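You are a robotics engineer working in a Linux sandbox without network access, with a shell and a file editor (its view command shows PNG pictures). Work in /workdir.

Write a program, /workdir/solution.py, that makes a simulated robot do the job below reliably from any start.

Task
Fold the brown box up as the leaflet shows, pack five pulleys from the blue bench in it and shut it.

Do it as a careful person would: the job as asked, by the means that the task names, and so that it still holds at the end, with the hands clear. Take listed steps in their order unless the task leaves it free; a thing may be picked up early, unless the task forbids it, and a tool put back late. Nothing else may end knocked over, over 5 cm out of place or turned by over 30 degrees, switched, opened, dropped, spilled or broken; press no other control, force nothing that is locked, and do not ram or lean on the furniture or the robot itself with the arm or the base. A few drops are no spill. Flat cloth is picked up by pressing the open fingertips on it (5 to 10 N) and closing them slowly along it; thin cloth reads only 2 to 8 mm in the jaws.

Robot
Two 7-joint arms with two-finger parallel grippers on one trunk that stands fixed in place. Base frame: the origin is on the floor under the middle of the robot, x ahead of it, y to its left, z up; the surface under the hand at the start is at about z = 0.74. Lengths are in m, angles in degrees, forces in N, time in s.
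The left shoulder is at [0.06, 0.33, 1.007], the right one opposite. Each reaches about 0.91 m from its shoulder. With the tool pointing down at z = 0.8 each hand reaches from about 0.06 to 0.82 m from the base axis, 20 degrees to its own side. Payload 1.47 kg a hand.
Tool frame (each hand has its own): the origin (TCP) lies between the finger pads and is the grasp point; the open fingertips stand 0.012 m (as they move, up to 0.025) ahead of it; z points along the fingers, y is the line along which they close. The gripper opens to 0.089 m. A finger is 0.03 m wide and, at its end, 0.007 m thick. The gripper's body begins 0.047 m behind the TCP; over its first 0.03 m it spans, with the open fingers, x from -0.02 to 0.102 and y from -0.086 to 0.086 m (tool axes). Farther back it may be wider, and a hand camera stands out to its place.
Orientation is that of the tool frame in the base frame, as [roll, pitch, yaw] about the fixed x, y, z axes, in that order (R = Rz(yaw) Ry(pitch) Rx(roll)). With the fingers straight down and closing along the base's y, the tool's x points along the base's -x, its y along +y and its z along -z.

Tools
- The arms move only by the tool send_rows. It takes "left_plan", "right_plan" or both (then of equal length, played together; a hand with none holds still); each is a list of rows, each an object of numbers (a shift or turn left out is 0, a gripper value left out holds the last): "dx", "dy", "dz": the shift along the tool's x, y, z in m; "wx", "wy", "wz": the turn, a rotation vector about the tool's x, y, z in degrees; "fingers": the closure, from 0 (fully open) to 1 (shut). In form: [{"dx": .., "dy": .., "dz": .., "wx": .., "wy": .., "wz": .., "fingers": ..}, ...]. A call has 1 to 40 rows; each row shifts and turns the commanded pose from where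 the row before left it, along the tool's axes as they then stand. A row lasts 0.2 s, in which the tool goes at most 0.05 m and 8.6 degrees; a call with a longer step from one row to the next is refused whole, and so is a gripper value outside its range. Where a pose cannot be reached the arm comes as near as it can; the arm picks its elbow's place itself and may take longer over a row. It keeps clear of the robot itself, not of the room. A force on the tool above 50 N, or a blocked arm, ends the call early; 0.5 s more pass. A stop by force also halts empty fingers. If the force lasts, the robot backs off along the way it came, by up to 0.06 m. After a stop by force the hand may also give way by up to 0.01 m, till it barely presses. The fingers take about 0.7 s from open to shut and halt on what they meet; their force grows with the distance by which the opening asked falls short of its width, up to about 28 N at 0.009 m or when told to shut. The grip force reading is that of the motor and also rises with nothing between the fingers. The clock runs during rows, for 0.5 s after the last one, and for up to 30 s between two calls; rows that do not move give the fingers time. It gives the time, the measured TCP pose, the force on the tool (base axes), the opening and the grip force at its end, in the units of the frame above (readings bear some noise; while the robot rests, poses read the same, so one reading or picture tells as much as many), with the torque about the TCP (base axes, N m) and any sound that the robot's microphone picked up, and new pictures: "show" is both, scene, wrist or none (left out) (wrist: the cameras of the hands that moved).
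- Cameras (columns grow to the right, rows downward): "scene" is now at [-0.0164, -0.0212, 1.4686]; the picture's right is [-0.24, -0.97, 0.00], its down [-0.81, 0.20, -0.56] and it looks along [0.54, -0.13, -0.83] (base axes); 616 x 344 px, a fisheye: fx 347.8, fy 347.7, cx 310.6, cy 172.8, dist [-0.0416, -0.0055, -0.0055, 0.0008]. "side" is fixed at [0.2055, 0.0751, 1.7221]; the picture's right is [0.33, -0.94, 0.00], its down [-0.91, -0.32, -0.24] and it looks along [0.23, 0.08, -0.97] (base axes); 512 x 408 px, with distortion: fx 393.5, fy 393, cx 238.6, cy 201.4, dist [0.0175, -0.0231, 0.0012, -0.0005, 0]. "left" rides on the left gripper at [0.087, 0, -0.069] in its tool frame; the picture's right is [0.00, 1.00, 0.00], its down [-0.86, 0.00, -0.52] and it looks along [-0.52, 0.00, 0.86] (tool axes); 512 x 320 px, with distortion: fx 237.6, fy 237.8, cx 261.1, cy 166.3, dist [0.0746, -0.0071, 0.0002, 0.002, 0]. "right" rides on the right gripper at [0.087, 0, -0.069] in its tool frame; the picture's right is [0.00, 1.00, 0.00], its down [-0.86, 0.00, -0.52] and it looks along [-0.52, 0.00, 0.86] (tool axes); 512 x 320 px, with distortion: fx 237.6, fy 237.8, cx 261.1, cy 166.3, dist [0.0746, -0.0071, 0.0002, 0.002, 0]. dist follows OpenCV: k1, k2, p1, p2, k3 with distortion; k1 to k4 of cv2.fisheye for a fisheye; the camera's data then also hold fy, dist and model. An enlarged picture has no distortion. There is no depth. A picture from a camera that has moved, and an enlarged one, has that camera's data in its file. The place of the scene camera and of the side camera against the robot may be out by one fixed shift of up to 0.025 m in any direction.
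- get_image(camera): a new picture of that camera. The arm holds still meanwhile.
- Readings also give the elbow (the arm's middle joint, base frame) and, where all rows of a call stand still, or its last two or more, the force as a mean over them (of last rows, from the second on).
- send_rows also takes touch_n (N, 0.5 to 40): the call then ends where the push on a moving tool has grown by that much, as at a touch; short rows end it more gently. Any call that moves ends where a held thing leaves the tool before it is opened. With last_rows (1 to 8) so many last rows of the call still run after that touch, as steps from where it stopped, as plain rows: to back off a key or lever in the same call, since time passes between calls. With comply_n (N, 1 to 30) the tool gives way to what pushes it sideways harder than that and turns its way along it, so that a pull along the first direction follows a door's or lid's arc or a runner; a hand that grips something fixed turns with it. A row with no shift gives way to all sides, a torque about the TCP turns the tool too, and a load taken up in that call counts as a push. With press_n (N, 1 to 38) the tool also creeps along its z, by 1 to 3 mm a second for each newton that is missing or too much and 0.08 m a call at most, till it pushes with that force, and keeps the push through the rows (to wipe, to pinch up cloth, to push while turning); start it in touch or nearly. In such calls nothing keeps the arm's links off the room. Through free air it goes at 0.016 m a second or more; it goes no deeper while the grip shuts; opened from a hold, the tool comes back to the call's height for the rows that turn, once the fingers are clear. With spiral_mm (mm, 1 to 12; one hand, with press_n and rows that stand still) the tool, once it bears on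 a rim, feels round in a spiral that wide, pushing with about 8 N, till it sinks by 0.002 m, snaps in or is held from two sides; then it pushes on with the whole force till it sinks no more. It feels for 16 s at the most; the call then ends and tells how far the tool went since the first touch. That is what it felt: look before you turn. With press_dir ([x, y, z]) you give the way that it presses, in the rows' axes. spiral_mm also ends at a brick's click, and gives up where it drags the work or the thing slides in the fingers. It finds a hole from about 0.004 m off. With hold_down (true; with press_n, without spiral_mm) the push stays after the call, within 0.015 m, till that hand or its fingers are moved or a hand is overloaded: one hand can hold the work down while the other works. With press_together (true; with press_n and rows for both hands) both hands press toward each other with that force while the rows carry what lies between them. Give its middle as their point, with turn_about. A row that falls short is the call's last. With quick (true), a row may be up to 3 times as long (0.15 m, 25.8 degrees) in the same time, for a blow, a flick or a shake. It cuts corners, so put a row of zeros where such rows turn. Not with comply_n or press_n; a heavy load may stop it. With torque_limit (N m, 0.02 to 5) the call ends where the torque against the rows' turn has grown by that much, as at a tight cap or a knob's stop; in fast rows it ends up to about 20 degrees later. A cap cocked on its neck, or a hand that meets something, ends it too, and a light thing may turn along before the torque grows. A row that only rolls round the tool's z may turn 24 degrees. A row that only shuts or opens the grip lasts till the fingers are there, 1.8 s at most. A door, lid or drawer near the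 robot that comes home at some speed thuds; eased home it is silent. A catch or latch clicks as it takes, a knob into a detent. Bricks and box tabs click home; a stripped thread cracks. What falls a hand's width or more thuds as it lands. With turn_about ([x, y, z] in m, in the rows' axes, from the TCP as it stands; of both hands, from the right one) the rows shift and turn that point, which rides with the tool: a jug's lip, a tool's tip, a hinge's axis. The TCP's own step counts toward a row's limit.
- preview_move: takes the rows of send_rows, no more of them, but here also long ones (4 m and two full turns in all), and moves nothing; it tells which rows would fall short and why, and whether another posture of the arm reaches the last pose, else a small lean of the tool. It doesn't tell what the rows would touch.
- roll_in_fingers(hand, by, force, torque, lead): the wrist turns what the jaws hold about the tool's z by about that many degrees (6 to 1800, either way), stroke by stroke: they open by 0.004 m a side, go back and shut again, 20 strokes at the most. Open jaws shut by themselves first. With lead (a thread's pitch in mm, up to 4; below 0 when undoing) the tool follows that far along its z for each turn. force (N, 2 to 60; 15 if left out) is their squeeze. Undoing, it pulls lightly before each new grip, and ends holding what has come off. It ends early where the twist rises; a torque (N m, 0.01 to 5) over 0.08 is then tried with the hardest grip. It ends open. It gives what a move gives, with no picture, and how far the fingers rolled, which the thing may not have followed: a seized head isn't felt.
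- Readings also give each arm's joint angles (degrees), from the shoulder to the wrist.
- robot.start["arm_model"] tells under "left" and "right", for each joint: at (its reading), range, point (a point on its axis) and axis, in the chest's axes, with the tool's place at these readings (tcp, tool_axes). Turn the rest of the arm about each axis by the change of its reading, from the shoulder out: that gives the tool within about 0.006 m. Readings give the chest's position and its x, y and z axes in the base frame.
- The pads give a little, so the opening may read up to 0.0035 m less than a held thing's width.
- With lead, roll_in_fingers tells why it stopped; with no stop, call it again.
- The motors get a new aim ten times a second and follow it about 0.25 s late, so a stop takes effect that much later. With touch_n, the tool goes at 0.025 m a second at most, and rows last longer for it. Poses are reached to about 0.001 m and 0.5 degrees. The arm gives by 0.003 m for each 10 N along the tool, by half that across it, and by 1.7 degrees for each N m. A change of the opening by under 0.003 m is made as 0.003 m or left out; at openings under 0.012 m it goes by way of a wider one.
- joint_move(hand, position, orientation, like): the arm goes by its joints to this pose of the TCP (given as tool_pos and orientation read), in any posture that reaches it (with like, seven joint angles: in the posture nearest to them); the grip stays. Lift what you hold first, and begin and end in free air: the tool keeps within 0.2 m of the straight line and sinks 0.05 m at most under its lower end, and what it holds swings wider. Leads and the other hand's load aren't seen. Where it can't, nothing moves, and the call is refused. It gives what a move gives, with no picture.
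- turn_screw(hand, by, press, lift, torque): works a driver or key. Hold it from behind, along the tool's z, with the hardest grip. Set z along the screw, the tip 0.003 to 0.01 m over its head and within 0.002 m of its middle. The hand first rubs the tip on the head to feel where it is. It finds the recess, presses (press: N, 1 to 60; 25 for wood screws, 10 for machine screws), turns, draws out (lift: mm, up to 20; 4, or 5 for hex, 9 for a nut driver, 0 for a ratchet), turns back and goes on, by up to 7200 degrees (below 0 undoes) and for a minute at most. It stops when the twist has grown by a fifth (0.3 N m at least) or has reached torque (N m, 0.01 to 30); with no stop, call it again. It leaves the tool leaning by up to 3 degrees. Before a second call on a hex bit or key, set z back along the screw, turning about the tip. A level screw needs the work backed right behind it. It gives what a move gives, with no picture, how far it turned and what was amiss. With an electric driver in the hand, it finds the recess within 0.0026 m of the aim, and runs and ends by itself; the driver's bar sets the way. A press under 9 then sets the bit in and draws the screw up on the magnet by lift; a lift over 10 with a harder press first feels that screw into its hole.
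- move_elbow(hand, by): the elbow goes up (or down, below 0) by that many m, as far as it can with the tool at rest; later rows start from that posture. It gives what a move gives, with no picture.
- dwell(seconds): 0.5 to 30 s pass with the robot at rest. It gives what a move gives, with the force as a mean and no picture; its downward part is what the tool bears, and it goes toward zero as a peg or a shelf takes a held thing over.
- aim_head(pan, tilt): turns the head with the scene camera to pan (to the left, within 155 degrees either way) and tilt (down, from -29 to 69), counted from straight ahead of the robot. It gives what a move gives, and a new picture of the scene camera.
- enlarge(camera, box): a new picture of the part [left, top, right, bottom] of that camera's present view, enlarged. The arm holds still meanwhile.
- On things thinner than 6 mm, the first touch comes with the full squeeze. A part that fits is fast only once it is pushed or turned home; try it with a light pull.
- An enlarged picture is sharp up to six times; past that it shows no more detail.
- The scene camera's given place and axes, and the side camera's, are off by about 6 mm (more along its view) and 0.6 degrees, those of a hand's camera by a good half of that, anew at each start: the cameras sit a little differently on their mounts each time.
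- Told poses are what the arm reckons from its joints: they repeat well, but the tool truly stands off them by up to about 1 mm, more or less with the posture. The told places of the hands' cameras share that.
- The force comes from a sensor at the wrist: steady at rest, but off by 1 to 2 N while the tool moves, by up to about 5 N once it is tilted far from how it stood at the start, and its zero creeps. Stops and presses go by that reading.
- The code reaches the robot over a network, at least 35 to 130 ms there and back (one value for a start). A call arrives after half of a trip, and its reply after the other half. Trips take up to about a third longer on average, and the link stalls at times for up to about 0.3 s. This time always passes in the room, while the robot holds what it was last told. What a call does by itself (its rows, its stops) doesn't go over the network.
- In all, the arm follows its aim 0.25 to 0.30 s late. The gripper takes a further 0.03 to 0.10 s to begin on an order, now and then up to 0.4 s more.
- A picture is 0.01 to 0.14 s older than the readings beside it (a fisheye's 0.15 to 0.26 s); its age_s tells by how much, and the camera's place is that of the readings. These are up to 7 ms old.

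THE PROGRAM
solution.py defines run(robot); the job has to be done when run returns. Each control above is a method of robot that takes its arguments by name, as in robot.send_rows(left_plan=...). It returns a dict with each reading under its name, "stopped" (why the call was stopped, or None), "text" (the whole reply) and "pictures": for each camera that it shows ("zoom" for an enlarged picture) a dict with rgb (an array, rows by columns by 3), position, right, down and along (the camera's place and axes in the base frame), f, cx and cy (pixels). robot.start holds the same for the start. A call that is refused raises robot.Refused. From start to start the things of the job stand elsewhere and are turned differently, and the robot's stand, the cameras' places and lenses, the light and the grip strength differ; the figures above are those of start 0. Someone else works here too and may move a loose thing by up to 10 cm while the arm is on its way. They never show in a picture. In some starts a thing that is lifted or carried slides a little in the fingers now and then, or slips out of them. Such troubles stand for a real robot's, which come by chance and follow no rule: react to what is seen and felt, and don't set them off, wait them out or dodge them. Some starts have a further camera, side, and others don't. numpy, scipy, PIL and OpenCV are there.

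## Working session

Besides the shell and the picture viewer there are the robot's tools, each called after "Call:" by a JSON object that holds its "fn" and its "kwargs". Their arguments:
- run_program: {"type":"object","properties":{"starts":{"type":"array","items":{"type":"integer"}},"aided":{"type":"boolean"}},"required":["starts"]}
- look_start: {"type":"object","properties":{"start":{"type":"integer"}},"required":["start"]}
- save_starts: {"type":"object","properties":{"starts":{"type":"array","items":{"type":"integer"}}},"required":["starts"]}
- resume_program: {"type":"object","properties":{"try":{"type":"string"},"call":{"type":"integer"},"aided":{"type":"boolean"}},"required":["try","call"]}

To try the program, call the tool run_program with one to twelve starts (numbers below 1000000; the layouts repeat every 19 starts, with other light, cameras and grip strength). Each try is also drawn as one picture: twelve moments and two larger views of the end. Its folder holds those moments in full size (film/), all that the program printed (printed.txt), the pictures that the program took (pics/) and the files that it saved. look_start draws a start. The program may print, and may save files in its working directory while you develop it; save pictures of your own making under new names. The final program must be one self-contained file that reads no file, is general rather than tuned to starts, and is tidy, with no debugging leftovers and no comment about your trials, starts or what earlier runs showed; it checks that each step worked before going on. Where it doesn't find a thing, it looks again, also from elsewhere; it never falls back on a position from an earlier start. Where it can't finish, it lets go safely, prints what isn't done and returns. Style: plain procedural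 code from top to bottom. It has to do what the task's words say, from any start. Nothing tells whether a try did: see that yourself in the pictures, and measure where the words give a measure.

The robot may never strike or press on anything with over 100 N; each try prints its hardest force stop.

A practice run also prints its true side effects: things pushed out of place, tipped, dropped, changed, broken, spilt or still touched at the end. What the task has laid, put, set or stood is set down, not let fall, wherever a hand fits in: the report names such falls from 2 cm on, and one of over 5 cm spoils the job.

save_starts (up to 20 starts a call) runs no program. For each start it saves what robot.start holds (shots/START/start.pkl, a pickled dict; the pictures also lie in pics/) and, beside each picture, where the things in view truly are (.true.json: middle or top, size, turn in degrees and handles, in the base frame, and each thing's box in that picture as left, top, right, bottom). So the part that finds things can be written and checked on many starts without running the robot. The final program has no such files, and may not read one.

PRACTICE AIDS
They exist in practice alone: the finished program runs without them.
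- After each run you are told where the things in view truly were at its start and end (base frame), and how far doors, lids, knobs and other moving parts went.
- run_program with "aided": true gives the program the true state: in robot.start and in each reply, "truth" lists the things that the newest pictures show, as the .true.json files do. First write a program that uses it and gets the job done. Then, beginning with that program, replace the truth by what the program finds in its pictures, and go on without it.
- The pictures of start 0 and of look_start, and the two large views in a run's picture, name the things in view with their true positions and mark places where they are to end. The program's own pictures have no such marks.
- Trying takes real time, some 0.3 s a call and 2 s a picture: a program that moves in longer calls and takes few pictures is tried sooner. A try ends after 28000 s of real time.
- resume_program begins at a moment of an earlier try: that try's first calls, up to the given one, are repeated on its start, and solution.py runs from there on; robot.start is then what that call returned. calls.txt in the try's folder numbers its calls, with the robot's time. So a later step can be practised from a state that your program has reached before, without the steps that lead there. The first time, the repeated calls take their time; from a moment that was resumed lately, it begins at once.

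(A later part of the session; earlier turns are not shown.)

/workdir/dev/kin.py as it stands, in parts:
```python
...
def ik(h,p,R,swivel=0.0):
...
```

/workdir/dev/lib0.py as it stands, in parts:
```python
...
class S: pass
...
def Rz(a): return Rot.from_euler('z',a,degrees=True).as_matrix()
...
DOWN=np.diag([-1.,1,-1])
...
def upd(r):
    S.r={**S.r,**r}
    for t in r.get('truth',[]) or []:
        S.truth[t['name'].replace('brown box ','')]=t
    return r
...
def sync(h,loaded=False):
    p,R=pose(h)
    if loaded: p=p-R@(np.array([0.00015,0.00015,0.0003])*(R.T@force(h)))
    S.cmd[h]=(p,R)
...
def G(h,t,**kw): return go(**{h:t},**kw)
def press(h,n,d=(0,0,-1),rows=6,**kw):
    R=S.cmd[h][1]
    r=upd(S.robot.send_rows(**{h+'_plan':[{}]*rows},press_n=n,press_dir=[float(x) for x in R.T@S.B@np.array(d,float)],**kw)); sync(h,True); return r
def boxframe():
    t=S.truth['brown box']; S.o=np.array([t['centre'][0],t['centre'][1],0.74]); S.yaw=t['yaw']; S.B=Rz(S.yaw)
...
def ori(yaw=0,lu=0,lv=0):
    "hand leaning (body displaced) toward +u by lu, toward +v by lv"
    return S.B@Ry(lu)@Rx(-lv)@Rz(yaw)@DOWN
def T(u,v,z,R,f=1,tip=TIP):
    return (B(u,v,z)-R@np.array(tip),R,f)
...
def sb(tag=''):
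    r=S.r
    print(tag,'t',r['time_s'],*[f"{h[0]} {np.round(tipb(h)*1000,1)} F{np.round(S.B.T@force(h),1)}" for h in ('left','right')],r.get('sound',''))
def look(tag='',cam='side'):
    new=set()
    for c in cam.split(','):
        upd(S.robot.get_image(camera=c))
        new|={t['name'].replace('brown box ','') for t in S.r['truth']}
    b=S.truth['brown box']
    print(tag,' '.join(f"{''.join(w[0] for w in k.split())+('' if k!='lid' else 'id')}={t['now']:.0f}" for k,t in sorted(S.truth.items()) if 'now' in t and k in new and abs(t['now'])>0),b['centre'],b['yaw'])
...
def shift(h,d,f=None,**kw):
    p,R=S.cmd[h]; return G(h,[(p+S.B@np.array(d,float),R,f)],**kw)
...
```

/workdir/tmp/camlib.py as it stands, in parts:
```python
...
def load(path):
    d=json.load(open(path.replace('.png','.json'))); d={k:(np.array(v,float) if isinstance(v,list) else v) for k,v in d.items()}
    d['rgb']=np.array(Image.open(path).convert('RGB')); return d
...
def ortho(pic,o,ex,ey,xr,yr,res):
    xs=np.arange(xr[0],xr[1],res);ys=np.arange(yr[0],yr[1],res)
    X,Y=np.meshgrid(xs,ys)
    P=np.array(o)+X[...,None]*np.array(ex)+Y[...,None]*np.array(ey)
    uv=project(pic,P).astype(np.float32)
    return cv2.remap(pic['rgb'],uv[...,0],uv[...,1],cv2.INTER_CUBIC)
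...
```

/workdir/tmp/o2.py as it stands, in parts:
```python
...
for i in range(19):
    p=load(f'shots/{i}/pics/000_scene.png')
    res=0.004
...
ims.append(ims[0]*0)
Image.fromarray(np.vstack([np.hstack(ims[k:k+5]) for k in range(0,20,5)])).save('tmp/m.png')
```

```bash
cd /workdir; cat >> dev/kin.py <<'E'
def travel(h,t,swivel=0):
    p,R,f=t;q=ik(h,np.array(p),R,swivel)
    if q is None: raise SystemError('no ik')
    r=upd(S.robot.joint_move(hand=h,position=[float(x) for x in p],orientation=[float(x) for x in Rot.from_matrix(R).as_euler('xyz',degrees=True)],like=[float(x) for x in q]))
    print('travel',h,r['time_s'],np.round(q),r[h+'_joint angles'],r['stopped'])
    sync(h)
_init=init
def init(robot):
    _init(robot)
    if 'arm_model' in robot.start: S.arm=robot.start['arm_model']
    else: S.arm=pickle.load(open('/workdir/shots/0/start.pkl','rb'))['arm_model']
    S.chest=np.array([0,0,1.007])
OPEN=(0,0,0.0115)
E
cat > dev/e3.py <<'E'
def run(robot):
    init(robot); boxframe()
    travel('right',(np.array([0.35,-0.3,1.05]),Rz(180)@DOWN,0))
    travel('left',(np.array([0.40,0.25,1.05]),Rz(180)@DOWN,0))
    h='left';R=ori(180)
    G(h,[T(0,0.03,0.1,R,0,OPEN),T(0,0.03,0.008,R,0,OPEN)])
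    press(h,10);sb('pressed');look()
    for i in range(2):
        shift(h,[-0.02,0,0],step=0.005);sb('drag');look()
    def turn(a,d):
        p,R=S.cmd[h];G(h,[(p+np.array(d),Rz(a)@R,0)],step=0.006,ang=3);sb(f'turn {a} {d}');look()
    turn(15,[0,0,0]);turn(-15,[0,0.05,0]);turn(15,[0,-0.03,0]);turn(-15,[-0.03,0,0])
    shift(h,[0,0,0.1]);look()
    upd(robot.get_image(camera='scene'))
E
cat dev/lib0.py dev/kin.py dev/e3.py > solution.py
```

```text
(no output)
```

Call:
{"fn": "run_program", "kwargs": {"starts": [0], "aided": true}}

```text
start 0: the program ran to its end; ended at 25 s after 20 calls; force stops 0; side effects: none; picture: runs/021_start0/film.png
truly, at the start (base frame, m): brown box middle [0.485, 0.201, 0.741], turned 1.0 degrees; pulley middle [0.38, -0.144, 0.749], turned -88.0 degrees; brown box inside top [0.485, 0.203, 0.743], turned 1.0 degrees; pulley middle [0.361, -0.007, 0.749], turned -87.0 degrees; pulley middle [0.502, -0.148, 0.749], turned -13.0 degrees; pulley middle [0.45, -0.025, 0.749], turned -40.0 degrees; pulley middle [0.542, -0.063, 0.749], turned 5.0 degrees; brown box left side middle [0.369, 0.2, 0.741], turned to 0.0 degrees (shut 90.0, open 0.0); brown box inner wall middle [0.487, 0.026, 0.741], turned to 0.0 degrees (shut 90.0, open 0.0); brown box left front ear middle [0.371, 0.077, 0.741], turned to -0.0 degrees (shut 90.0, open 0.0); brown box front wall middle [0.486, 0.081, 0.741], turned to -0.0 degrees (shut 90.0, open 0.0); brown box left back ear middle [0.368, 0.32, 0.741], turned to 0.0 degrees (shut 90.0, open 0.0); brown box back wall middle [0.483, 0.322, 0.741], turned to -0.0 degrees (shut 90.0, open 0.0); brown box wall top middle [0.487, 0.053, 0.741], turned to -0.0 degrees (shut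 90.0, open 0.0); brown box right side middle [0.601, 0.203, 0.741], turned to 0.0 degrees (shut 90.0, open 0.0); brown box right front ear middle [0.602, 0.08, 0.741], turned to -0.0 degrees (shut 90.0, open 0.0)
truly, at the end (base frame, m): brown box middle [0.424, 0.213, 0.742], turned -3.0 degrees; pulley middle [0.38, -0.144, 0.749], turned -88.0 degrees; brown box inside top [0.424, 0.215, 0.743], turned -3.0 degrees; pulley middle [0.349, -0.011, 0.749], turned -84.0 degrees; pulley middle [0.502, -0.148, 0.749], turned -13.0 degrees; pulley middle [0.45, -0.025, 0.749], turned -40.0 degrees; pulley middle [0.542, -0.063, 0.749], turned 5.0 degrees; brown box back wall middle [0.43, 0.334, 0.742], turned to -0.0 degrees (shut 90.0, open 0.0); brown box left side middle [0.308, 0.219, 0.742], turned to 0.0 degrees (shut 90.0, open 0.0); brown box right side middle [0.539, 0.208, 0.742], turned to 0.0 degrees (shut 90.0, open 0.0); brown box left back ear middle [0.315, 0.339, 0.742], turned to 0.0 degrees (shut 90.0, open 0.0); brown box right back ear middle [0.545, 0.328, 0.742], turned to 0.0 degrees (shut 90.0, open 0.0); brown box front wall middle [0.418, 0.093, 0.742], turned to 0.0 degrees (shut 90.0, open 0.0); brown box wall top middle [0.417, 0.066, 0.742], turned to 0.0 degrees (shut 90.0, open 0.0); brown box left front ear middle [0.303, 0.097, 0.742], turned to 0.0 degrees (shut 90.0, open 0.0); brown box lid middle [0.436, 0.449, 0.741], turned to 0.0 degrees (shut 90.0, open 0.0)
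truly, parts that move: brown box left side turns from 90 (shut) to 0 (open) degrees: 0 at the start, 0 to 0 on the way, 0 at the end; brown box inner wall turns from 90 (shut) to 0 (open) degrees: 0 at the start, 0 to 0 on the way, 0 at the end; brown box left front ear turns from 90 (shut) to 0 (open) degrees: -0 at the start, -0 to -0 on the way, 0 at the end; brown box front wall turns from 90 (shut) to 0 (open) degrees: -0 at the start, -0 to -0 on the way, 0 at the end; brown box left back ear turns from 90 (shut) to 0 (open) degrees: 0 at the start, 0 to 0 on the way, 0 at the end; brown box back wall turns from 90 (shut) to 0 (open) degrees: -0 at the start, -0 to -0 on the way, -0 at the end; brown box wall top turns from 90 (shut) to 0 (open) degrees: -0 at the start, -0 to -0 on the way, 0 at the end; brown box right side turns from 90 (shut) to 0 (open) degrees: 0 at the start, 0 to 0 on the way, 0 at the end
travel right 3.9 [  6. -37.   0. 136.   0.  81.   6.] [4.4, -37.3, 1.0, 136.0, 0.8, 81.1, 5.1] None
travel left 7.7 [ 13. -25.   0. 128.  -0.  78.  13.] [13.6, -25.2, -0.3, 127.6, -0.1, 77.8, 13.4] None
pressed t 12.0 l [ 2.1 29.4 -9.2] F[-3.5  1.4 10.4] r [-143.7 -498.4  285.6] F[-0.1  0.1  0. ] 
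  [0.486, 0.201, 0.741] 1.0
drag t 13.6 l [-14.7  29.2  -9.1] F[2.6 0.4 7.3] r [-143.6 -498.4  285.6] F[-0.2  0.2  0. ] 
  [0.47, 0.2, 0.741] 1.0
drag t 15.2 l [-34.4  29.5  -9.1] F[ 2.5 -0.1  7.3] r [-143.5 -498.4  285.6] F[0.1 0.2 0. ] 
  [0.454, 0.2, 0.741] 1.0
turn 15 [0, 0, 0] t 17.0 l [-36.6  29.5  -9.5] F[-0.1  1.2  8.1] r [-143.6 -498.4  285.6] F[0.  0.3 0. ] 
  [0.453, 0.199, 0.741] 1.0
turn -15 [0, 0.05, 0] t 19.6 l [-36.5  78.2  -9.4] F[ 0.4 -2.5  6.6] r [-143.6 -498.4  285.6] F[-0.1  0.2  0. ] 
  [0.446, 0.237, 0.741] -4.0
turn 15 [0, -0.03, 0] t 21.4 l [-35.1  50.9  -9.1] F[0.7 2.  8.5] r [-143.6 -498.4  285.6] F[0.  0.1 0.1] 
  [0.446, 0.214, 0.741] 0.0
turn -15 [-0.03, 0, 0] t 23.1 l [-65.1  49.4  -9.5] F[ 1.9 -0.4  6.1] r [-143.5 -498.4  285.6] F[-0.1  0.2  0.1] 
  [0.425, 0.213, 0.741] -3.0
  [0.424, 0.213, 0.742] -3.0
```

```bash
cd /workdir
cat > tmp/o3.py <<'E'
import sys,glob; sys.path.insert(0,'tmp')
from camlib import *
ims=[]
for i in (0,4,12,17):
    p=load(f'shots/{i}/pics/000_scene.png')
    res=0.0015
    im=ortho(p,[0,0,0.74],[0,-1,0],[-1,0,0],(-0.7,0.3),(-0.75,-0.1),res).copy()
    def px(x,y): return (int((-y+0.7)/res),int((-x+0.75)/res))
    for x in np.arange(0.15,0.75,0.05):
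        cv2.line(im,px(x,0.7),px(x,0.66),(255,255,0),1);cv2.putText(im,'%.2f'%x,px(x,0.66),0,0.4,(255,255,0))
        cv2.line(im,px(x,0.31),px(x,0.29),(255,255,0),1)
    ims.append(im)
Image.fromarray(np.vstack([np.hstack(ims[k:k+2]) for k in range(0,4,2)])).save('tmp/m.png')
E
python tmp/o3.py
```

```text
(no output)
```

View /workdir/tmp/m.png

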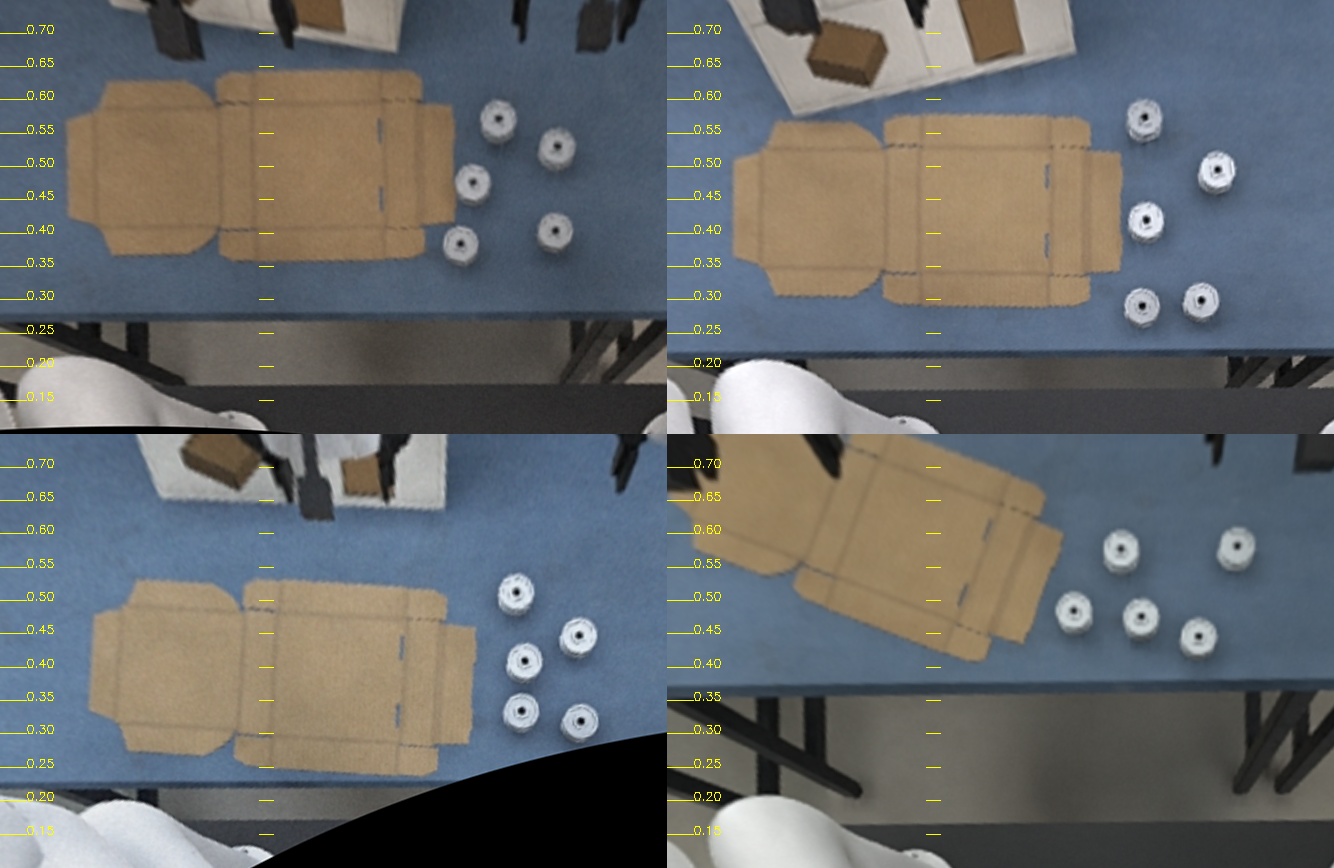

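```bash
cd /workdir; cat > tmp/o3.py <<'E'
import sys,glob; sys.path.insert(0,'tmp')
from camlib import *
ims=[]
for i,c in ((4,'side'),(12,'side'),(16,'side'),(17,'side')):
    p=load(f'shots/{i}/pics/000_{c}.png');print(p['position'])
    res=0.002
    im=ortho(p,[0,0,0.74],[0,-1,0],[-1,0,0],(-0.7,0.5),(-0.7,0.1),res).copy()
    def px(x,y): return (int((-y+0.7)/res),int((-x+0.7)/res))
    for x in np.arange(0.05,0.7,0.05):
        cv2.line(im,px(x,0.7),px(x,0.66),(255,255,0),1);cv2.putText(im,'%.2f'%x,px(x,0.66),0,0.4,(255,255,0))
        cv2.line(im,px(x,0.01),px(x,-0.01),(255,255,0),1)
    ims.append(im)
Image.fromarray(np.vstack([np.hstack(ims[k:k+2]) for k in range(0,4,2)])).save('tmp/m.png')
E
python tmp/o3.py
```

```text
[0.2264 0.0932 1.739 ]
[0.0345 0.0431 2.0474]
[0.1257 0.0039 1.7491]
[0.371  0.1539 1.8058]
```

View /workdir/tmp/m.png

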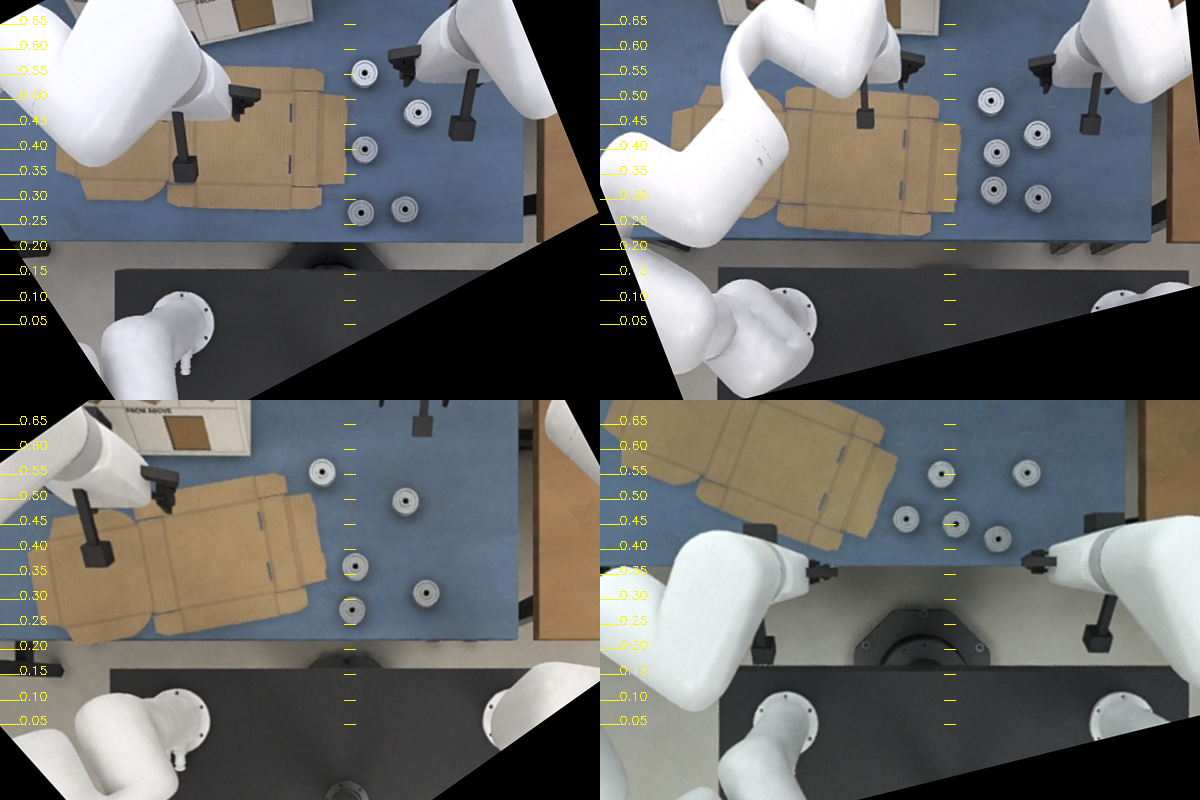

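```bash
cd /workdir
cat > dev/core.py <<'E'
import math
from types import SimpleNamespace

import cv2
import numpy as np
from scipy.optimize import least_squares
from scipy.spatial.transform import Rotation

# The blank in its own frame: u away from the robot, v toward the lid, z up from the bench.
BENCH_Z = 0.74
CARD = 0.003
SIDE_HINGE, SIDE_WIDTH = 0.0915, 0.049
FRONT_EAR_HINGE, FRONT_EAR_LENGTH = -0.0928, 0.060
BACK_EAR_HINGE, BACK_EAR_LENGTH = 0.0935, 0.055
WALL_HINGE, WALL_HEIGHT, WALL_TOP, INNER_WALL = 0.0965, 0.048, 0.007, 0.047
LID_LENGTH, FLAP_LENGTH = 0.183, 0.040
WING_HINGE, WING_WIDTH = 0.087, 0.040
PULLEY_RADIUS, PULLEY_HEIGHT = 0.025, 0.018
WORK_Y = 0.18

# The gripper in its tool frame.
OPEN, SHUT = 0.0, 1.0
SHUT_TIP, OPEN_TIP = 0.0243, 0.0115
FINGER_HALF_WIDTH, FINGER_THICKNESS, HALF_GAP = 0.015, 0.0065, 0.0445
TIP = np.array([0, 0, SHUT_TIP])
GIVE = np.array([0.00085, 0.00085, 0.0003])

U, V, Z = np.eye(3)
HANDS = ("left", "right")
S = SimpleNamespace()


class Failed(Exception):
    """A step that could not be finished."""


def sin(degrees):
    return math.sin(math.radians(degrees))


def cos(degrees):
    return math.cos(math.radians(degrees))


def turn(axis, degrees):
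    return Rotation.from_rotvec(np.asarray(axis, float) * math.radians(degrees)).as_matrix()


def angle_between(a, b):
    return math.degrees(Rotation.from_matrix(a.T @ b).magnitude())


# ---------------------------------------------------------------- readings and frames

def note(reply):
    S.now.update(reply)
    return reply


def pose(hand):
    return (np.array(S.now[hand + "_tool_pos"]),
            Rotation.from_euler("xyz", S.now[hand + "_orientation"], degrees=True).as_matrix())


def force(hand):
    """The force on the tool in the box's axes."""
    return S.axes.T @ np.array(S.now[hand + "_wrist_force"])


def resync(hand):
    """Takes the commanded pose from the readings, less what the arm gives under its load."""
    position, axes = pose(hand)
    load = axes.T @ np.array(S.now[hand + "_wrist_force"])
    S.aim[hand] = (position - axes @ (np.array([0.00015, 0.00015, 0.0003]) * load), axes)


def set_box(x, y, yaw):
    S.origin, S.yaw, S.axes = np.array([x, y, BENCH_Z]), yaw, turn(Z, yaw)


def to_world(point):
    return S.origin + S.axes @ np.asarray(point, float)


def grip_axes(yaw, lean_u=0, lean_v=0):
    """Fingers down, the camera turned from the robot's side by yaw, the wrist leaning toward +u and +v."""
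    return turn(V, lean_u) @ turn(U, -lean_v) @ turn(Z, yaw) @ np.diag([-1.0, 1.0, -1.0])


def at(point, axes, fingers=None, part=TIP):
    """The waypoint that puts a part of the gripper at a point, both given in the box's frame."""
    return to_world(np.asarray(point, float) - axes @ part), S.axes @ axes, fingers


def where(hand, part=TIP):
    position, axes = pose(hand)
    return S.axes.T @ (position + axes @ part - S.origin)


def lowest_part(axes):
    """The point of the shut fingertips that meets a level surface first."""
    down = axes.T @ -Z
    corner = np.array([FINGER_HALF_WIDTH - 0.002, FINGER_THICKNESS, 0])
    return TIP + corner * np.sign(np.round(down, 2))


# ---------------------------------------------------------------- moving

def rows_through(start, waypoints, counts):
    position, axes = start
    rows = []
    for (goal, goal_axes, fingers), count in zip(waypoints, counts):
        spin = Rotation.from_matrix(axes.T @ goal_axes).as_rotvec() / count
        for _ in range(count):
            values = [*(axes.T @ (goal - position) / count), *np.degrees(spin)]
            rows.append(dict(zip(("dx", "dy", "dz", "wx", "wy", "wz"), map(float, values))))
            if fingers is not None:
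                rows[-1]["fingers"] = float(fingers)
            axes = axes @ Rotation.from_rotvec(spin).as_matrix()
        position = goal
    return rows


def move_hands(plans, step=0.045, **options):
    """Moves one hand or both through equally many waypoints; tells whether a touch ended the move."""
    counts = None
    for hand, waypoints in plans.items():
        poses = [S.aim[hand]] + list(waypoints)
        needed = [max(1, math.ceil(max(np.linalg.norm(b[0] - a[0]) / step, angle_between(a[1], b[1]) / 8) - 1e-6))
                  for a, b in zip(poses, poses[1:])]
        counts = needed if counts is None else np.maximum(counts, needed)
    rows = {hand: rows_through(S.aim[hand], waypoints, counts) for hand, waypoints in plans.items()}
    for first in range(0, sum(counts), 40):
        reply = note(S.robot.send_rows(**{hand + "_plan": r[first:first + 40] for hand, r in rows.items()}, **options))
        short = [line for line in reply["text"].split("\n") if "out of reach" in line]
        if short or reply["stopped"]:
            for hand in plans:
                resync(hand)
            if short or "touch_n" not in options:
                raise Failed(short[0] if short else reply["stopped"])
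            return True
    for hand, waypoints in plans.items():
        S.aim[hand] = waypoints[-1][:2]
    return False


def move(hand, waypoints, **options):
    return move_hands({hand: waypoints}, **options)


def moved(hand, offset, fingers=None):
    """The waypoint at an offset, in the box's axes, from where the hand is told to be."""
    position, axes = S.aim[hand]
    return position + S.axes @ np.asarray(offset, float), axes, fingers


def press(hand, newtons, rows=6, **options):
    down = S.aim[hand][1].T @ -Z
    note(S.robot.send_rows(**{hand + "_plan": [{}] * rows}, press_n=newtons, press_dir=down.tolist(), **options))
    resync(hand)


def forward_kinematics(hand, angles):
    arm = S.arms[hand]
    rotation, shift = np.eye(3), np.zeros(3)
    for angle, zero, point, axis in zip(angles, arm["at"], np.array(arm["point"]), arm["axis"]):
        joint = turn(axis, angle - zero)
        shift = shift + rotation @ (point - joint @ point)
        rotation = rotation @ joint
    return S.chest + shift + rotation @ arm["tcp"], rotation @ np.array(arm["tool_axes"]).T


def posture(hand, position, axes):
    """Joint angles for a pose, with the elbow straight up and the wrist least twisted."""
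    def error(free):
        reached, reached_axes = forward_kinematics(hand, np.insert(free, 2, 0))
        return np.r_[reached - position, 0.3 * Rotation.from_matrix(reached_axes @ axes.T).as_rotvec()]

    reach = position - S.chest - S.arms[hand]["point"][0]
    swing = math.degrees(math.atan2(reach[1], reach[0])) * (1 if hand == "right" else -1)
    limits = np.delete(S.arms[hand]["range"], 2, axis=0).T
    fits = [least_squares(error, [swing, 0, 110, 0, 70, roll], bounds=limits, max_nfev=30) for roll in (-110, 0, 110)]
    best = min(fits, key=lambda fit: 1e6 * fit.cost + abs(fit.x[3]) / 100)
    return np.insert(best.x, 2, 0)


def travel(hand, waypoint):
    """Goes by the joints to a pose in free air, which also brings the elbow back to its place."""
    position, axes, _ = waypoint
    reply = note(S.robot.joint_move(hand=hand, position=position.tolist(),
                                    orientation=Rotation.from_matrix(axes).as_euler("xyz", degrees=True).tolist(),
                                    like=posture(hand, position, axes).tolist()))
    S.aim[hand] = pose(hand)
    if reply["stopped"]:
        raise Failed(reply["stopped"])


def begin(robot):
    S.robot, S.now = robot, dict(robot.start)
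    S.arms, S.chest = robot.start["arm_model"], np.array(robot.start["chest position"])
    S.aim = {hand: pose(hand) for hand in HANDS}
    set_box(0, 0, 0)
E
cat > dev/dbg.py <<'E'

# ---- development only
import pickle, time
np.set_printoptions(precision=4,suppress=True,linewidth=200)
S.truth={};S.pul=[]
_note=note
def note(r):
    for t in r.get('truth',[]) or []:
        S.truth[t['name'].replace('brown box ','')]=t
    return _note(r)
_begin=begin
def begin(robot):
    if 'arm_model' not in robot.start: robot.start['arm_model']=pickle.load(open('/workdir/shots/0/start.pkl','rb'))['arm_model']
    _begin(robot);note(robot.start)
    if S.now['time_s']>0:
        for h in HANDS: resync(h)
def sb(tag='',**parts):
    print(tag,'t',S.now['time_s'],*[f"{h[0]} {np.round(where(h,parts.get(h,TIP))*1000,1)} F{np.round(force(h),1)}" for h in HANDS],S.now.get('sound',''))
def look(tag='',cam='side'):
    new=set()
    for c in cam.split(','):
        r=note(S.robot.get_image(camera=c))
        new|={t['name'].replace('brown box ','') for t in r['truth']}
    b=S.truth['brown box']
    print(tag,' '.join(f"{''.join(w[0] for w in k.split())+('' if k!='lid' else 'id')}={t['now']:.0f}" for k,t in sorted(S.truth.items()) if 'now' in t and k in new and abs(t['now'])>0),b['centre'],b['yaw'])
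def true_box():
    t=S.truth['brown box'];yaw=t['yaw']
    a=[math.degrees(math.atan2(x['axis'][1],x['axis'][0])) for k,x in S.truth.items() if k in('front wall','back wall') and 'axis' in x]
    if a: yaw=np.mean([(y+90)%180-90 for y in a])
    if abs(yaw-t['yaw'])>1: yaw=t['yaw']
    set_box(t['centre'][0],t['centre'][1],yaw)
def true_pulleys():
    P=[]
    for c in ('scene','side'):
        for t in note(S.robot.get_image(camera=c))['truth']:
            if t['name']=='pulley' and all(np.hypot(*(np.array(t['centre'][:2])-p))>0.01 for p in P): P.append(np.array(t['centre'][:2]))
    return P
EDGES={0:.27,4:.215,12:.215,16:.215,17:.365}
def layout():
    C={0:(.485,.201),4:(.424,.209),12:(.373,.191),16:(.386,.248),17:(.577,.324)}
    c=S.truth['brown box']['centre']
    return min(C,key=lambda k:np.hypot(C[k][0]-c[0],C[k][1]-c[1]))
def joints(): print([S.now[h+'_joint angles'] for h in HANDS])
E
cat > dev/steps.py <<'E'

# ---------------------------------------------------------------- making room

def ready():
    """Lifts both hands clear and turns them to their working postures."""
    move_hands({hand: [(np.array([min(S.aim[hand][0][0], 0.42), S.aim[hand][0][1], 1.08]), S.aim[hand][1], OPEN)] for hand in HANDS})
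    travel("right", (np.array([0.35, -0.38, 1.05]), grip_axes(180), None))
    travel("left", (np.array([0.30, 0.58, 1.05]), grip_axes(270), None))


def pulley_grip(pulley, others):
    """The way to hold a pulley that keeps the fingers farthest from the others."""
    def room(yaw):
        closing = grip_axes(yaw)[:2, 1]
        return min([np.linalg.norm(pulley + side * 0.04 * closing - other) for other in others for side in (-1, 1)] + [0.06])
    return grip_axes(max((180, 200, 160, 220, 140, 240, 260), key=room))


def above(xy, height, axes, fingers=None):
    return np.array([xy[0], xy[1], BENCH_Z + height]), axes, fingers


def make_room(edge):
    pulleys = true_pulleys()
    for index in np.argsort([-p[1] for p in pulleys]):
        pulley = pulleys[index]
        if pulley[1] < WORK_Y - 0.25:
            continue
        others = [p for p in pulleys if p is not pulley]
        spots = [np.array([x, y]) for x in np.arange(edge + 0.05, edge + 0.32, 0.01) for y in np.arange(-0.22, WORK_Y - 0.26, 0.01)]
        spot = max(spots, key=lambda s: min(0.085, *(np.linalg.norm(s - o) for o in others)) - 0.01 * np.linalg.norm(s - pulley))
        axes = pulley_grip(pulley, others)
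        move("right", [above(pulley, 0.08, axes, 0.2), above(pulley, 0.025, axes)])
        move("right", [above(pulley, 0.025, axes, SHUT)])
        print("gap", S.now["right_finger_gap"], S.now["right_grip_force"])
        end = pulley_grip(spot, others)
        move("right", [above(pulley, 0.05, axes), above(spot, 0.05, end)])
        print("weight", force("right"))
        move("right", [above(spot, 0.026, end)], step=0.01)
        move("right", [above(spot, 0.026, end, 0.25)])
        print("gap", S.now["right_finger_gap"])
        move("right", [above(spot, 0.08, end)])
        pulleys[index] = spot


def pin(hand, point, axes, newtons):
    """Presses the card down on the bench with the shut fingertips, and keeps pressing."""
    part = lowest_part(axes)
    move(hand, [at([*point, 0.08], axes, SHUT, part), at([*point, CARD + 0.004], axes, SHUT, part)])
    press(hand, newtons)
    move(hand, [moved(hand, force(hand) * [0.00035, 0.00035, 0])])
    press(hand, newtons, rows=2, hold_down=True)


def drag_blank(x, y):
    """Slides the blank under both hands' fingertips to a place, square to the robot."""
    points = {"left": np.array([0, 0.2, CARD]), "right": np.array([0, -0.135, CARD])}
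    axes = {"left": grip_axes(270), "right": grip_axes(180, -15, -15)}
    start = np.array([*S.origin[:2], S.yaw])

    def plans(stages):
        result = {hand: [] for hand in HANDS}
        for share, height in stages:
            set_box(*(start + share * (np.array([x, y, 0]) - start)))
            for hand in HANDS:
                result[hand].append((to_world(points[hand] + height * Z) - axes[hand] @ lowest_part(axes[hand]), axes[hand], SHUT))
        return result

    move_hands(plans([(0, 0.1), (0, 0.004)]))
    move_hands(plans([(0, -0.0025)]), step=0.002)
    sb("drag0")
    move_hands(plans([(share, -0.0025) for share in np.linspace(0.125, 1, 8)]), step=0.012)
    sb("drag1")
    move_hands(plans([(1, 0.1)]))


# ---------------------------------------------------------------- folding

def face_edge(axes, toward, half_gap=0.0, tip=SHUT_TIP):
    """The low corner of the finger face that looks toward a direction: an outer face when shut, else a pad."""
    side = np.sign((axes.T @ toward)[1])
    return np.array([lowest_part(axes)[0], -side * half_gap if half_gap else side * FINGER_THICKNESS, tip])


def crank(hand, hinge, inward, length, axes, angle, push):
    """Lifts the free edge of card that lies on the bench: the fingers press on its end face and rise round the hinge."""
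    part = face_edge(axes, inward)
    edge = hinge - length * inward
    move(hand, [at(edge - 0.006 * inward + 0.06 * Z, axes, SHUT, part), at(edge - 0.006 * inward + 0.004 * Z, axes, SHUT, part)])
    move(hand, [moved(hand, -0.01 * Z)], step=0.002, touch_n=2)
    sb('table',**{hand:part})
    move(hand, [moved(hand, (0.006 + push * GIVE[0]) * inward - 0.0003 * Z)], step=0.003)
    sb('edge',**{hand:part})
    for _ in range(3):
        missing = push + force(hand) @ inward
        if abs(missing) < 0.7:
            break
        move(hand, [moved(hand, missing * GIVE[0] * inward + (force(hand)[2] - 1.5) * GIVE[2] * Z)], step=0.003)
        sb('edge',**{hand:part})
    start = S.axes.T @ (S.aim[hand][0] + S.aim[hand][1] @ part - S.origin)

    def on_arc(a, newtons=push):
        give = newtons * (GIVE[0] * cos(a) * inward - GIVE[2] * sin(a) * Z) - push * GIVE[0] * inward
        return at(start + length * ((1 - cos(a)) * inward + sin(a) * Z) + give, axes, SHUT, part)

    for a in np.linspace(0, angle, 6)[1:]:
        move(hand, [on_arc(b) for b in np.linspace(a - angle / 5, a, 4)[1:]], step=0.02)
        sb(f'crank {a}',**{hand:part})
    look('top')
    move(hand, [on_arc(a, -2) for a in np.linspace(angle, 5, 6)], step=0.03)
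    move(hand, [moved(hand, -0.015 * inward), moved(hand, -0.015 * inward + 0.06 * Z)])
E
cat > dev/main.py <<'E'

def run(robot):
    begin(robot); edge=EDGES[layout()]
    ready();joints()
    make_room(edge)
    look('',"scene,side");true_box()
    drag_blank(edge+0.16,WORK_Y);look('dragged');true_box();joints()
    pin('left',(0.12,0.06),grip_axes(270,0,10),25);sb('pinned')
    crank('right',np.array([SIDE_HINGE,-0.04,0]),U,2*SIDE_HINGE+SIDE_WIDTH,grip_axes(270,0,-15),50,5)
    move('left',[moved('left',0.08*Z)]);look('free')
E
cat > b.sh <<'E'
cat dev/core.py dev/steps.py dev/dbg.py ${1:-dev/main.py} > solution.py; python -m py_compile solution.py
E
sh b.sh
```

```text
(no output)
```

Call:
{"fn": "run_program", "kwargs": {"starts": [0], "aided": true}}

```text
start 0: the program ran to its end; ended at 74 s after 49 calls; force stops 0; side effects: none; picture: runs/022_start0/film.png
truly, at the start (base frame, m): brown box middle [0.485, 0.201, 0.741], turned 1.0 degrees; pulley middle [0.38, -0.144, 0.749], turned -88.0 degrees; brown box inside top [0.485, 0.203, 0.743], turned 1.0 degrees; pulley middle [0.361, -0.007, 0.749], turned -87.0 degrees; pulley middle [0.502, -0.148, 0.749], turned -13.0 degrees; pulley middle [0.45, -0.025, 0.749], turned -40.0 degrees; pulley middle [0.542, -0.063, 0.749], turned 5.0 degrees; brown box left side middle [0.369, 0.2, 0.741], turned to 0.0 degrees (shut 90.0, open 0.0); brown box inner wall middle [0.487, 0.026, 0.741], turned to 0.0 degrees (shut 90.0, open 0.0); brown box left front ear middle [0.371, 0.077, 0.741], turned to -0.0 degrees (shut 90.0, open 0.0); brown box front wall middle [0.486, 0.081, 0.741], turned to -0.0 degrees (shut 90.0, open 0.0); brown box left back ear middle [0.368, 0.32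, 0.741], turned to 0.0 degrees (shut 90.0, open 0.0); brown box back wall middle [0.483, 0.322, 0.741], turned to -0.0 degrees (shut 90.0, open 0.0); brown box wall top middle [0.487, 0.053, 0.741], turned to -0.0 degrees (shut 90.0, open 0.0); brown box right side middle [0.601, 0.203, 0.741], turned to 0.0 degrees (shut 90.0, open 0.0); brown box right front ear middle [0.602, 0.08, 0.741], turned to -0.0 degrees (shut 90.0, open 0.0)
truly, at the end (base frame, m): brown box middle [0.443, 0.183, 0.742], turned 0.0 degrees; pulley middle [0.322, -0.21, 0.749], turned -87.0 degrees; brown box inside top [0.443, 0.185, 0.743], turned 0.0 degrees; pulley middle [0.591, -0.139, 0.749], turned -41.0 degrees; pulley middle [0.55, -0.219, 0.749], turned 86.0 degrees; pulley middle [0.38, -0.144, 0.749], turned -88.0 degrees; pulley middle [0.502, -0.148, 0.749], turned -13.0 degrees; brown box right side middle [0.558, 0.183, 0.741], turned to -0.0 degrees (shut 90.0, open 0.0); brown box right back ear middle [0.558, 0.303, 0.742], turned to 1.1 degrees (shut 90.0, open 0.0); brown box left side middle [0.327, 0.183, 0.742], turned to 0.7 degrees (shut 90.0, open 0.0); brown box left front ear middle [0.328, 0.06, 0.742], turned to 1.3 degrees (shut 90.0, open 0.0); brown box back wall middle [0.443, 0.304, 0.742], turned to 0.0 degrees (shut 90.0, open 0.0); brown box left back ear middle [0.327, 0.303, 0.742], turned to 1.4 degrees (shut 90.0, open 0.0); brown box right front ear middle [0.559, 0.061, 0.742], turned to 0.0 degrees (shut 90.0, open 0.0); brown box right lid wing middle [0.548, 0.423, 0.742], turned to 1.0 degrees (shut 90.0, open 0.0); brown box front wall middle [0.443, 0.062, 0.742], turned to 0.1 degrees (shut 90.0, open 0.0)
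truly, parts that move: brown box left side turns from 90 (shut) to 0 (open) degrees: 0 at the start, 0 to 2.4 on the way, 0.7 at the end; brown box inner wall turns from 90 (shut) to 0 (open) degrees: 0 at the start, 0 to 0 on the way, 0 at the end; brown box left front ear turns from 90 (shut) to 0 (open) degrees: -0 at the start, -0 to 1.3 on the way, 1.3 at the end; brown box front wall turns from 90 (shut) to 0 (open) degrees: -0 at the start, -0 to 0.2 on the way, 0.1 at the end; brown box left back ear turns from 90 (shut) to 0 (open) degrees: 0 at the start, 0 to 1.4 on the way, 1.4 at the end; brown box back wall turns from 90 (shut) to 0 (open) degrees: -0 at the start, -0 to 2.8 on the way, 0 at the end; brown box wall top turns from 90 (shut) to 0 (open) degrees: -0 at the start, -0 to 0.1 on the way, 0.1 at the end; brown box right side turns from 90 (shut) to 0 (open) degrees: 0 at the start, -0.1 to 8.9 on the way, -0 at the end
[[-45.0, -25.9, -1.0, 128.1, -0.4, 77.8, 44.2], [-9.3, -36.5, -0.5, 135.5, -0.2, 81.0, -9.4]]
gap 0.0495 27.7
weight [ 0.1  0.2 -0.6]
gap 0.0668
gap 0.0488 28.3
weight [-0.1  0.3 -0.7]
gap 0.0668
gap 0.0495 27.1
weight [-0.1  0.2 -0.5]
gap 0.0668
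  [0.485, 0.203, 0.742] 1.0
drag0 t 43.7 l [  0.4 200.    3. ] F[-2.3 -0.3  4.6] r [  10.9 -128.4    7. ] F[-0.9 -1.6  4.5] 
drag1 t 45.9 l [  2.  200.5   3. ] F[1.2 1.5 5.5] r [  11.6 -128.1    7.3] F[1.9 0.6 3.3] 
dragged wt=0 [0.44, 0.184, 0.742] 0.0
[[-28.4, -10.4, 20.9, 145.2, 5.2, 44.6, 78.4], [6.6, 10.4, 37.6, 132.2, -15.7, 19.0, 54.4]]
pinned t 53.2 l [122.6  46.7   5.1] F[-4.9  1.2 24.1] r [   0.9 -133.   107.3] F[ 0.1  0.  -0.1] 
table t 57.8 l [122.6  46.7   5.1] F[-4.7  1.  24.1] r [-149.9  -41.5    0.5] F[ 0.  -0.1  0.4] 
edge t 59.2 l [122.6  46.7   5.1] F[-4.7  0.9 24.4] r [-139.8  -40.8    0.5] F[-1.3 -0.4  2.7] 
edge t 60.2 l [122.6  46.7   5.1] F[-4.9  1.1 24.1] r [-136.9  -40.8    0.4] F[-1.1 -0.4  0.2] 
edge t 61.3 l [122.7  46.7   5.1] F[-4.2  0.9 24. ] r [-136.5  -40.7    0.3] F[-5.2 -2.2  3.3] 
crank 10.0 t 62.5 l [123.2  46.7   5. ] F[-3.4  0.7 25. ] r [-132.   -41.7   38.7] F[-3.7 -1.9 -0.1] 
crank 20.0 t 63.8 l [123.3  46.6   5. ] F[-3.5  0.3 25. ] r [-118.6  -40.7   78.9] F[ 0.  -0.2  0.1] 
crank 30.0 t 65.0 l [123.3  46.6   5. ] F[-3.6  0.4 25.1] r [-102.1  -40.9  115.1] F[-0.1 -0.1  0.3] 
crank 40.0 t 66.3 l [123.3  46.6   5. ] F[-3.6  0.7 25.2] r [-79.1 -40.7 148.6] F[-0.2 -0.   0.2] 
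crank 50.0 t 67.7 l [123.3  46.6   5. ] F[-3.3  0.5 24.9] r [-51.5 -41.1 177.1] F[-0.1 -0.1  0.2] 
top fw=0 ls=1 rbe=1 rlw=1 [0.443, 0.183, 0.742] 0.0
free fw=0 lbe=1 lfe=1 ls=1 rbe=1 rlw=1 [0.443, 0.183, 0.742] 0.0
```

```bash
cd /workdir
python - <<'E'
s=open('/workdir/dev/steps.py').read()
s=s[:s.index('def face_edge')]
s+='''def pad_pose(hinge, inward, length, angle, lean, axes, overlap, depth):
    """The waypoint at which the open gripper's outer pad bears on a panel that stands at an angle about its hinge."""
    axes = turn(np.cross(inward, Z), lean) @ axes
    outward = -inward * cos(angle) + Z * sin(angle)
    normal = inward * sin(angle) + Z * cos(angle)
    edge = hinge + length * outward + CARD / 2 * (Z - normal)
    slope = min(lean, 90 - angle)
    point = edge + overlap * (inward * sin(slope) - Z * cos(slope)) + depth * (inward * cos(slope) + Z * sin(slope))
    part = np.array([lowest_part(axes)[0], -HALF_GAP * np.sign((axes.T @ inward)[1]), OPEN_TIP])
    S.part = part
    return at(point, axes, OPEN, part)


def crease_far_side():
    """Starts the far side's crease: one hand holds that side down, the other tilts the rest of the blank up."""
    pin("left", (SIDE_HINGE + 0.028, 0.07), grip_axes(270, 0, 15), 25)

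    def pad(angle, depth):
        return pad_pose(np.array([SIDE_HINGE, -0.06, 0]), U, 2 * SIDE_HINGE + SIDE_WIDTH, angle, 20, grip_axes(270, 0, -15), 0.011, depth)

    start = pad(0, -0.005)
    move("right", [(start[0] + 0.08 * Z, *start[1:]), start])
    sb('start',right=S.part);joints()
    move("right", [pad(0, 0.0035)], step=0.004)
    sb('edge',right=S.part)
    for b in (10,30,50):
        move("right", [pad(a, 0.0035) for a in range(b-(5 if b==10 else 15), b+1, 5)], step=0.025)
        sb(b,right=S.part)
    look('top')
    move("right", [pad(a, 0.0) for a in range(45, 0, -5)] + [pad(0, -0.005)], step=0.025)
    sb('back',right=S.part)
    move("left", [moved("left", 0.06 * Z)], step=0.02)


def fold_side(hand, side, v, axes, start, peak):
    """Folds a side over onto the base, so that it stands when it springs back."""
    def pad(angle, depth):
        lean = np.interp(angle, [60, 100], [20, 0])
        return pad_pose(np.array([side * SIDE_HINGE, v, 0]), -side * U, SIDE_WIDTH, angle, lean, axes, 0.011, depth)

    first = pad(start, -0.006)
    move(hand, [(first[0] + 0.05 * Z, *first[1:]), first])
    move(hand, [pad(start, 0.005)], step=0.004)
    sb('edge',**{hand:S.part})
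    a0=start
    for b in (30,60,90,130,peak):
        move(hand, [pad(a, np.interp(a, [20, 90, 170], [0.005, 0.003, 0.001])) for a in np.linspace(a0, b, 5)[1:]], step=0.012)
        sb(b,**{hand:S.part});a0=b
    look('peak')
    move(hand, [pad(a, -0.002) for a in np.linspace(peak, 70, 7)[1:]], step=0.02)
    move(hand, [moved(hand, 0.05 * Z)])
    look('set')
'''
open('/workdir/dev/steps.py','w').write(s)
E
cat > dev/main.py <<'E'

def run(robot):
    begin(robot); edge=EDGES[layout()]
    ready();joints()
    make_room(edge)
    look('',"scene,side");true_box()
    drag_blank(edge+0.12,WORK_Y);look('dragged');true_box();joints()
    print('overhang',edge-(S.origin[0]-0.1405))
    crease_far_side();look('free');true_box()
    pin('left',(0,0.07),grip_axes(270,0,20),25);sb('pinned')
    fold_side('right',-1,-0.05,grip_axes(270,0,-20),0,170)
    move('left',[moved('left',0.08*Z)]);true_box()
    pin('right',(0,-0.06),grip_axes(180,0,-20),25);sb('pinned');joints()
    fold_side('left',1,0.06,grip_axes(270,0,15),17,170)
E
sh b.sh
```

```text
(no output)
```

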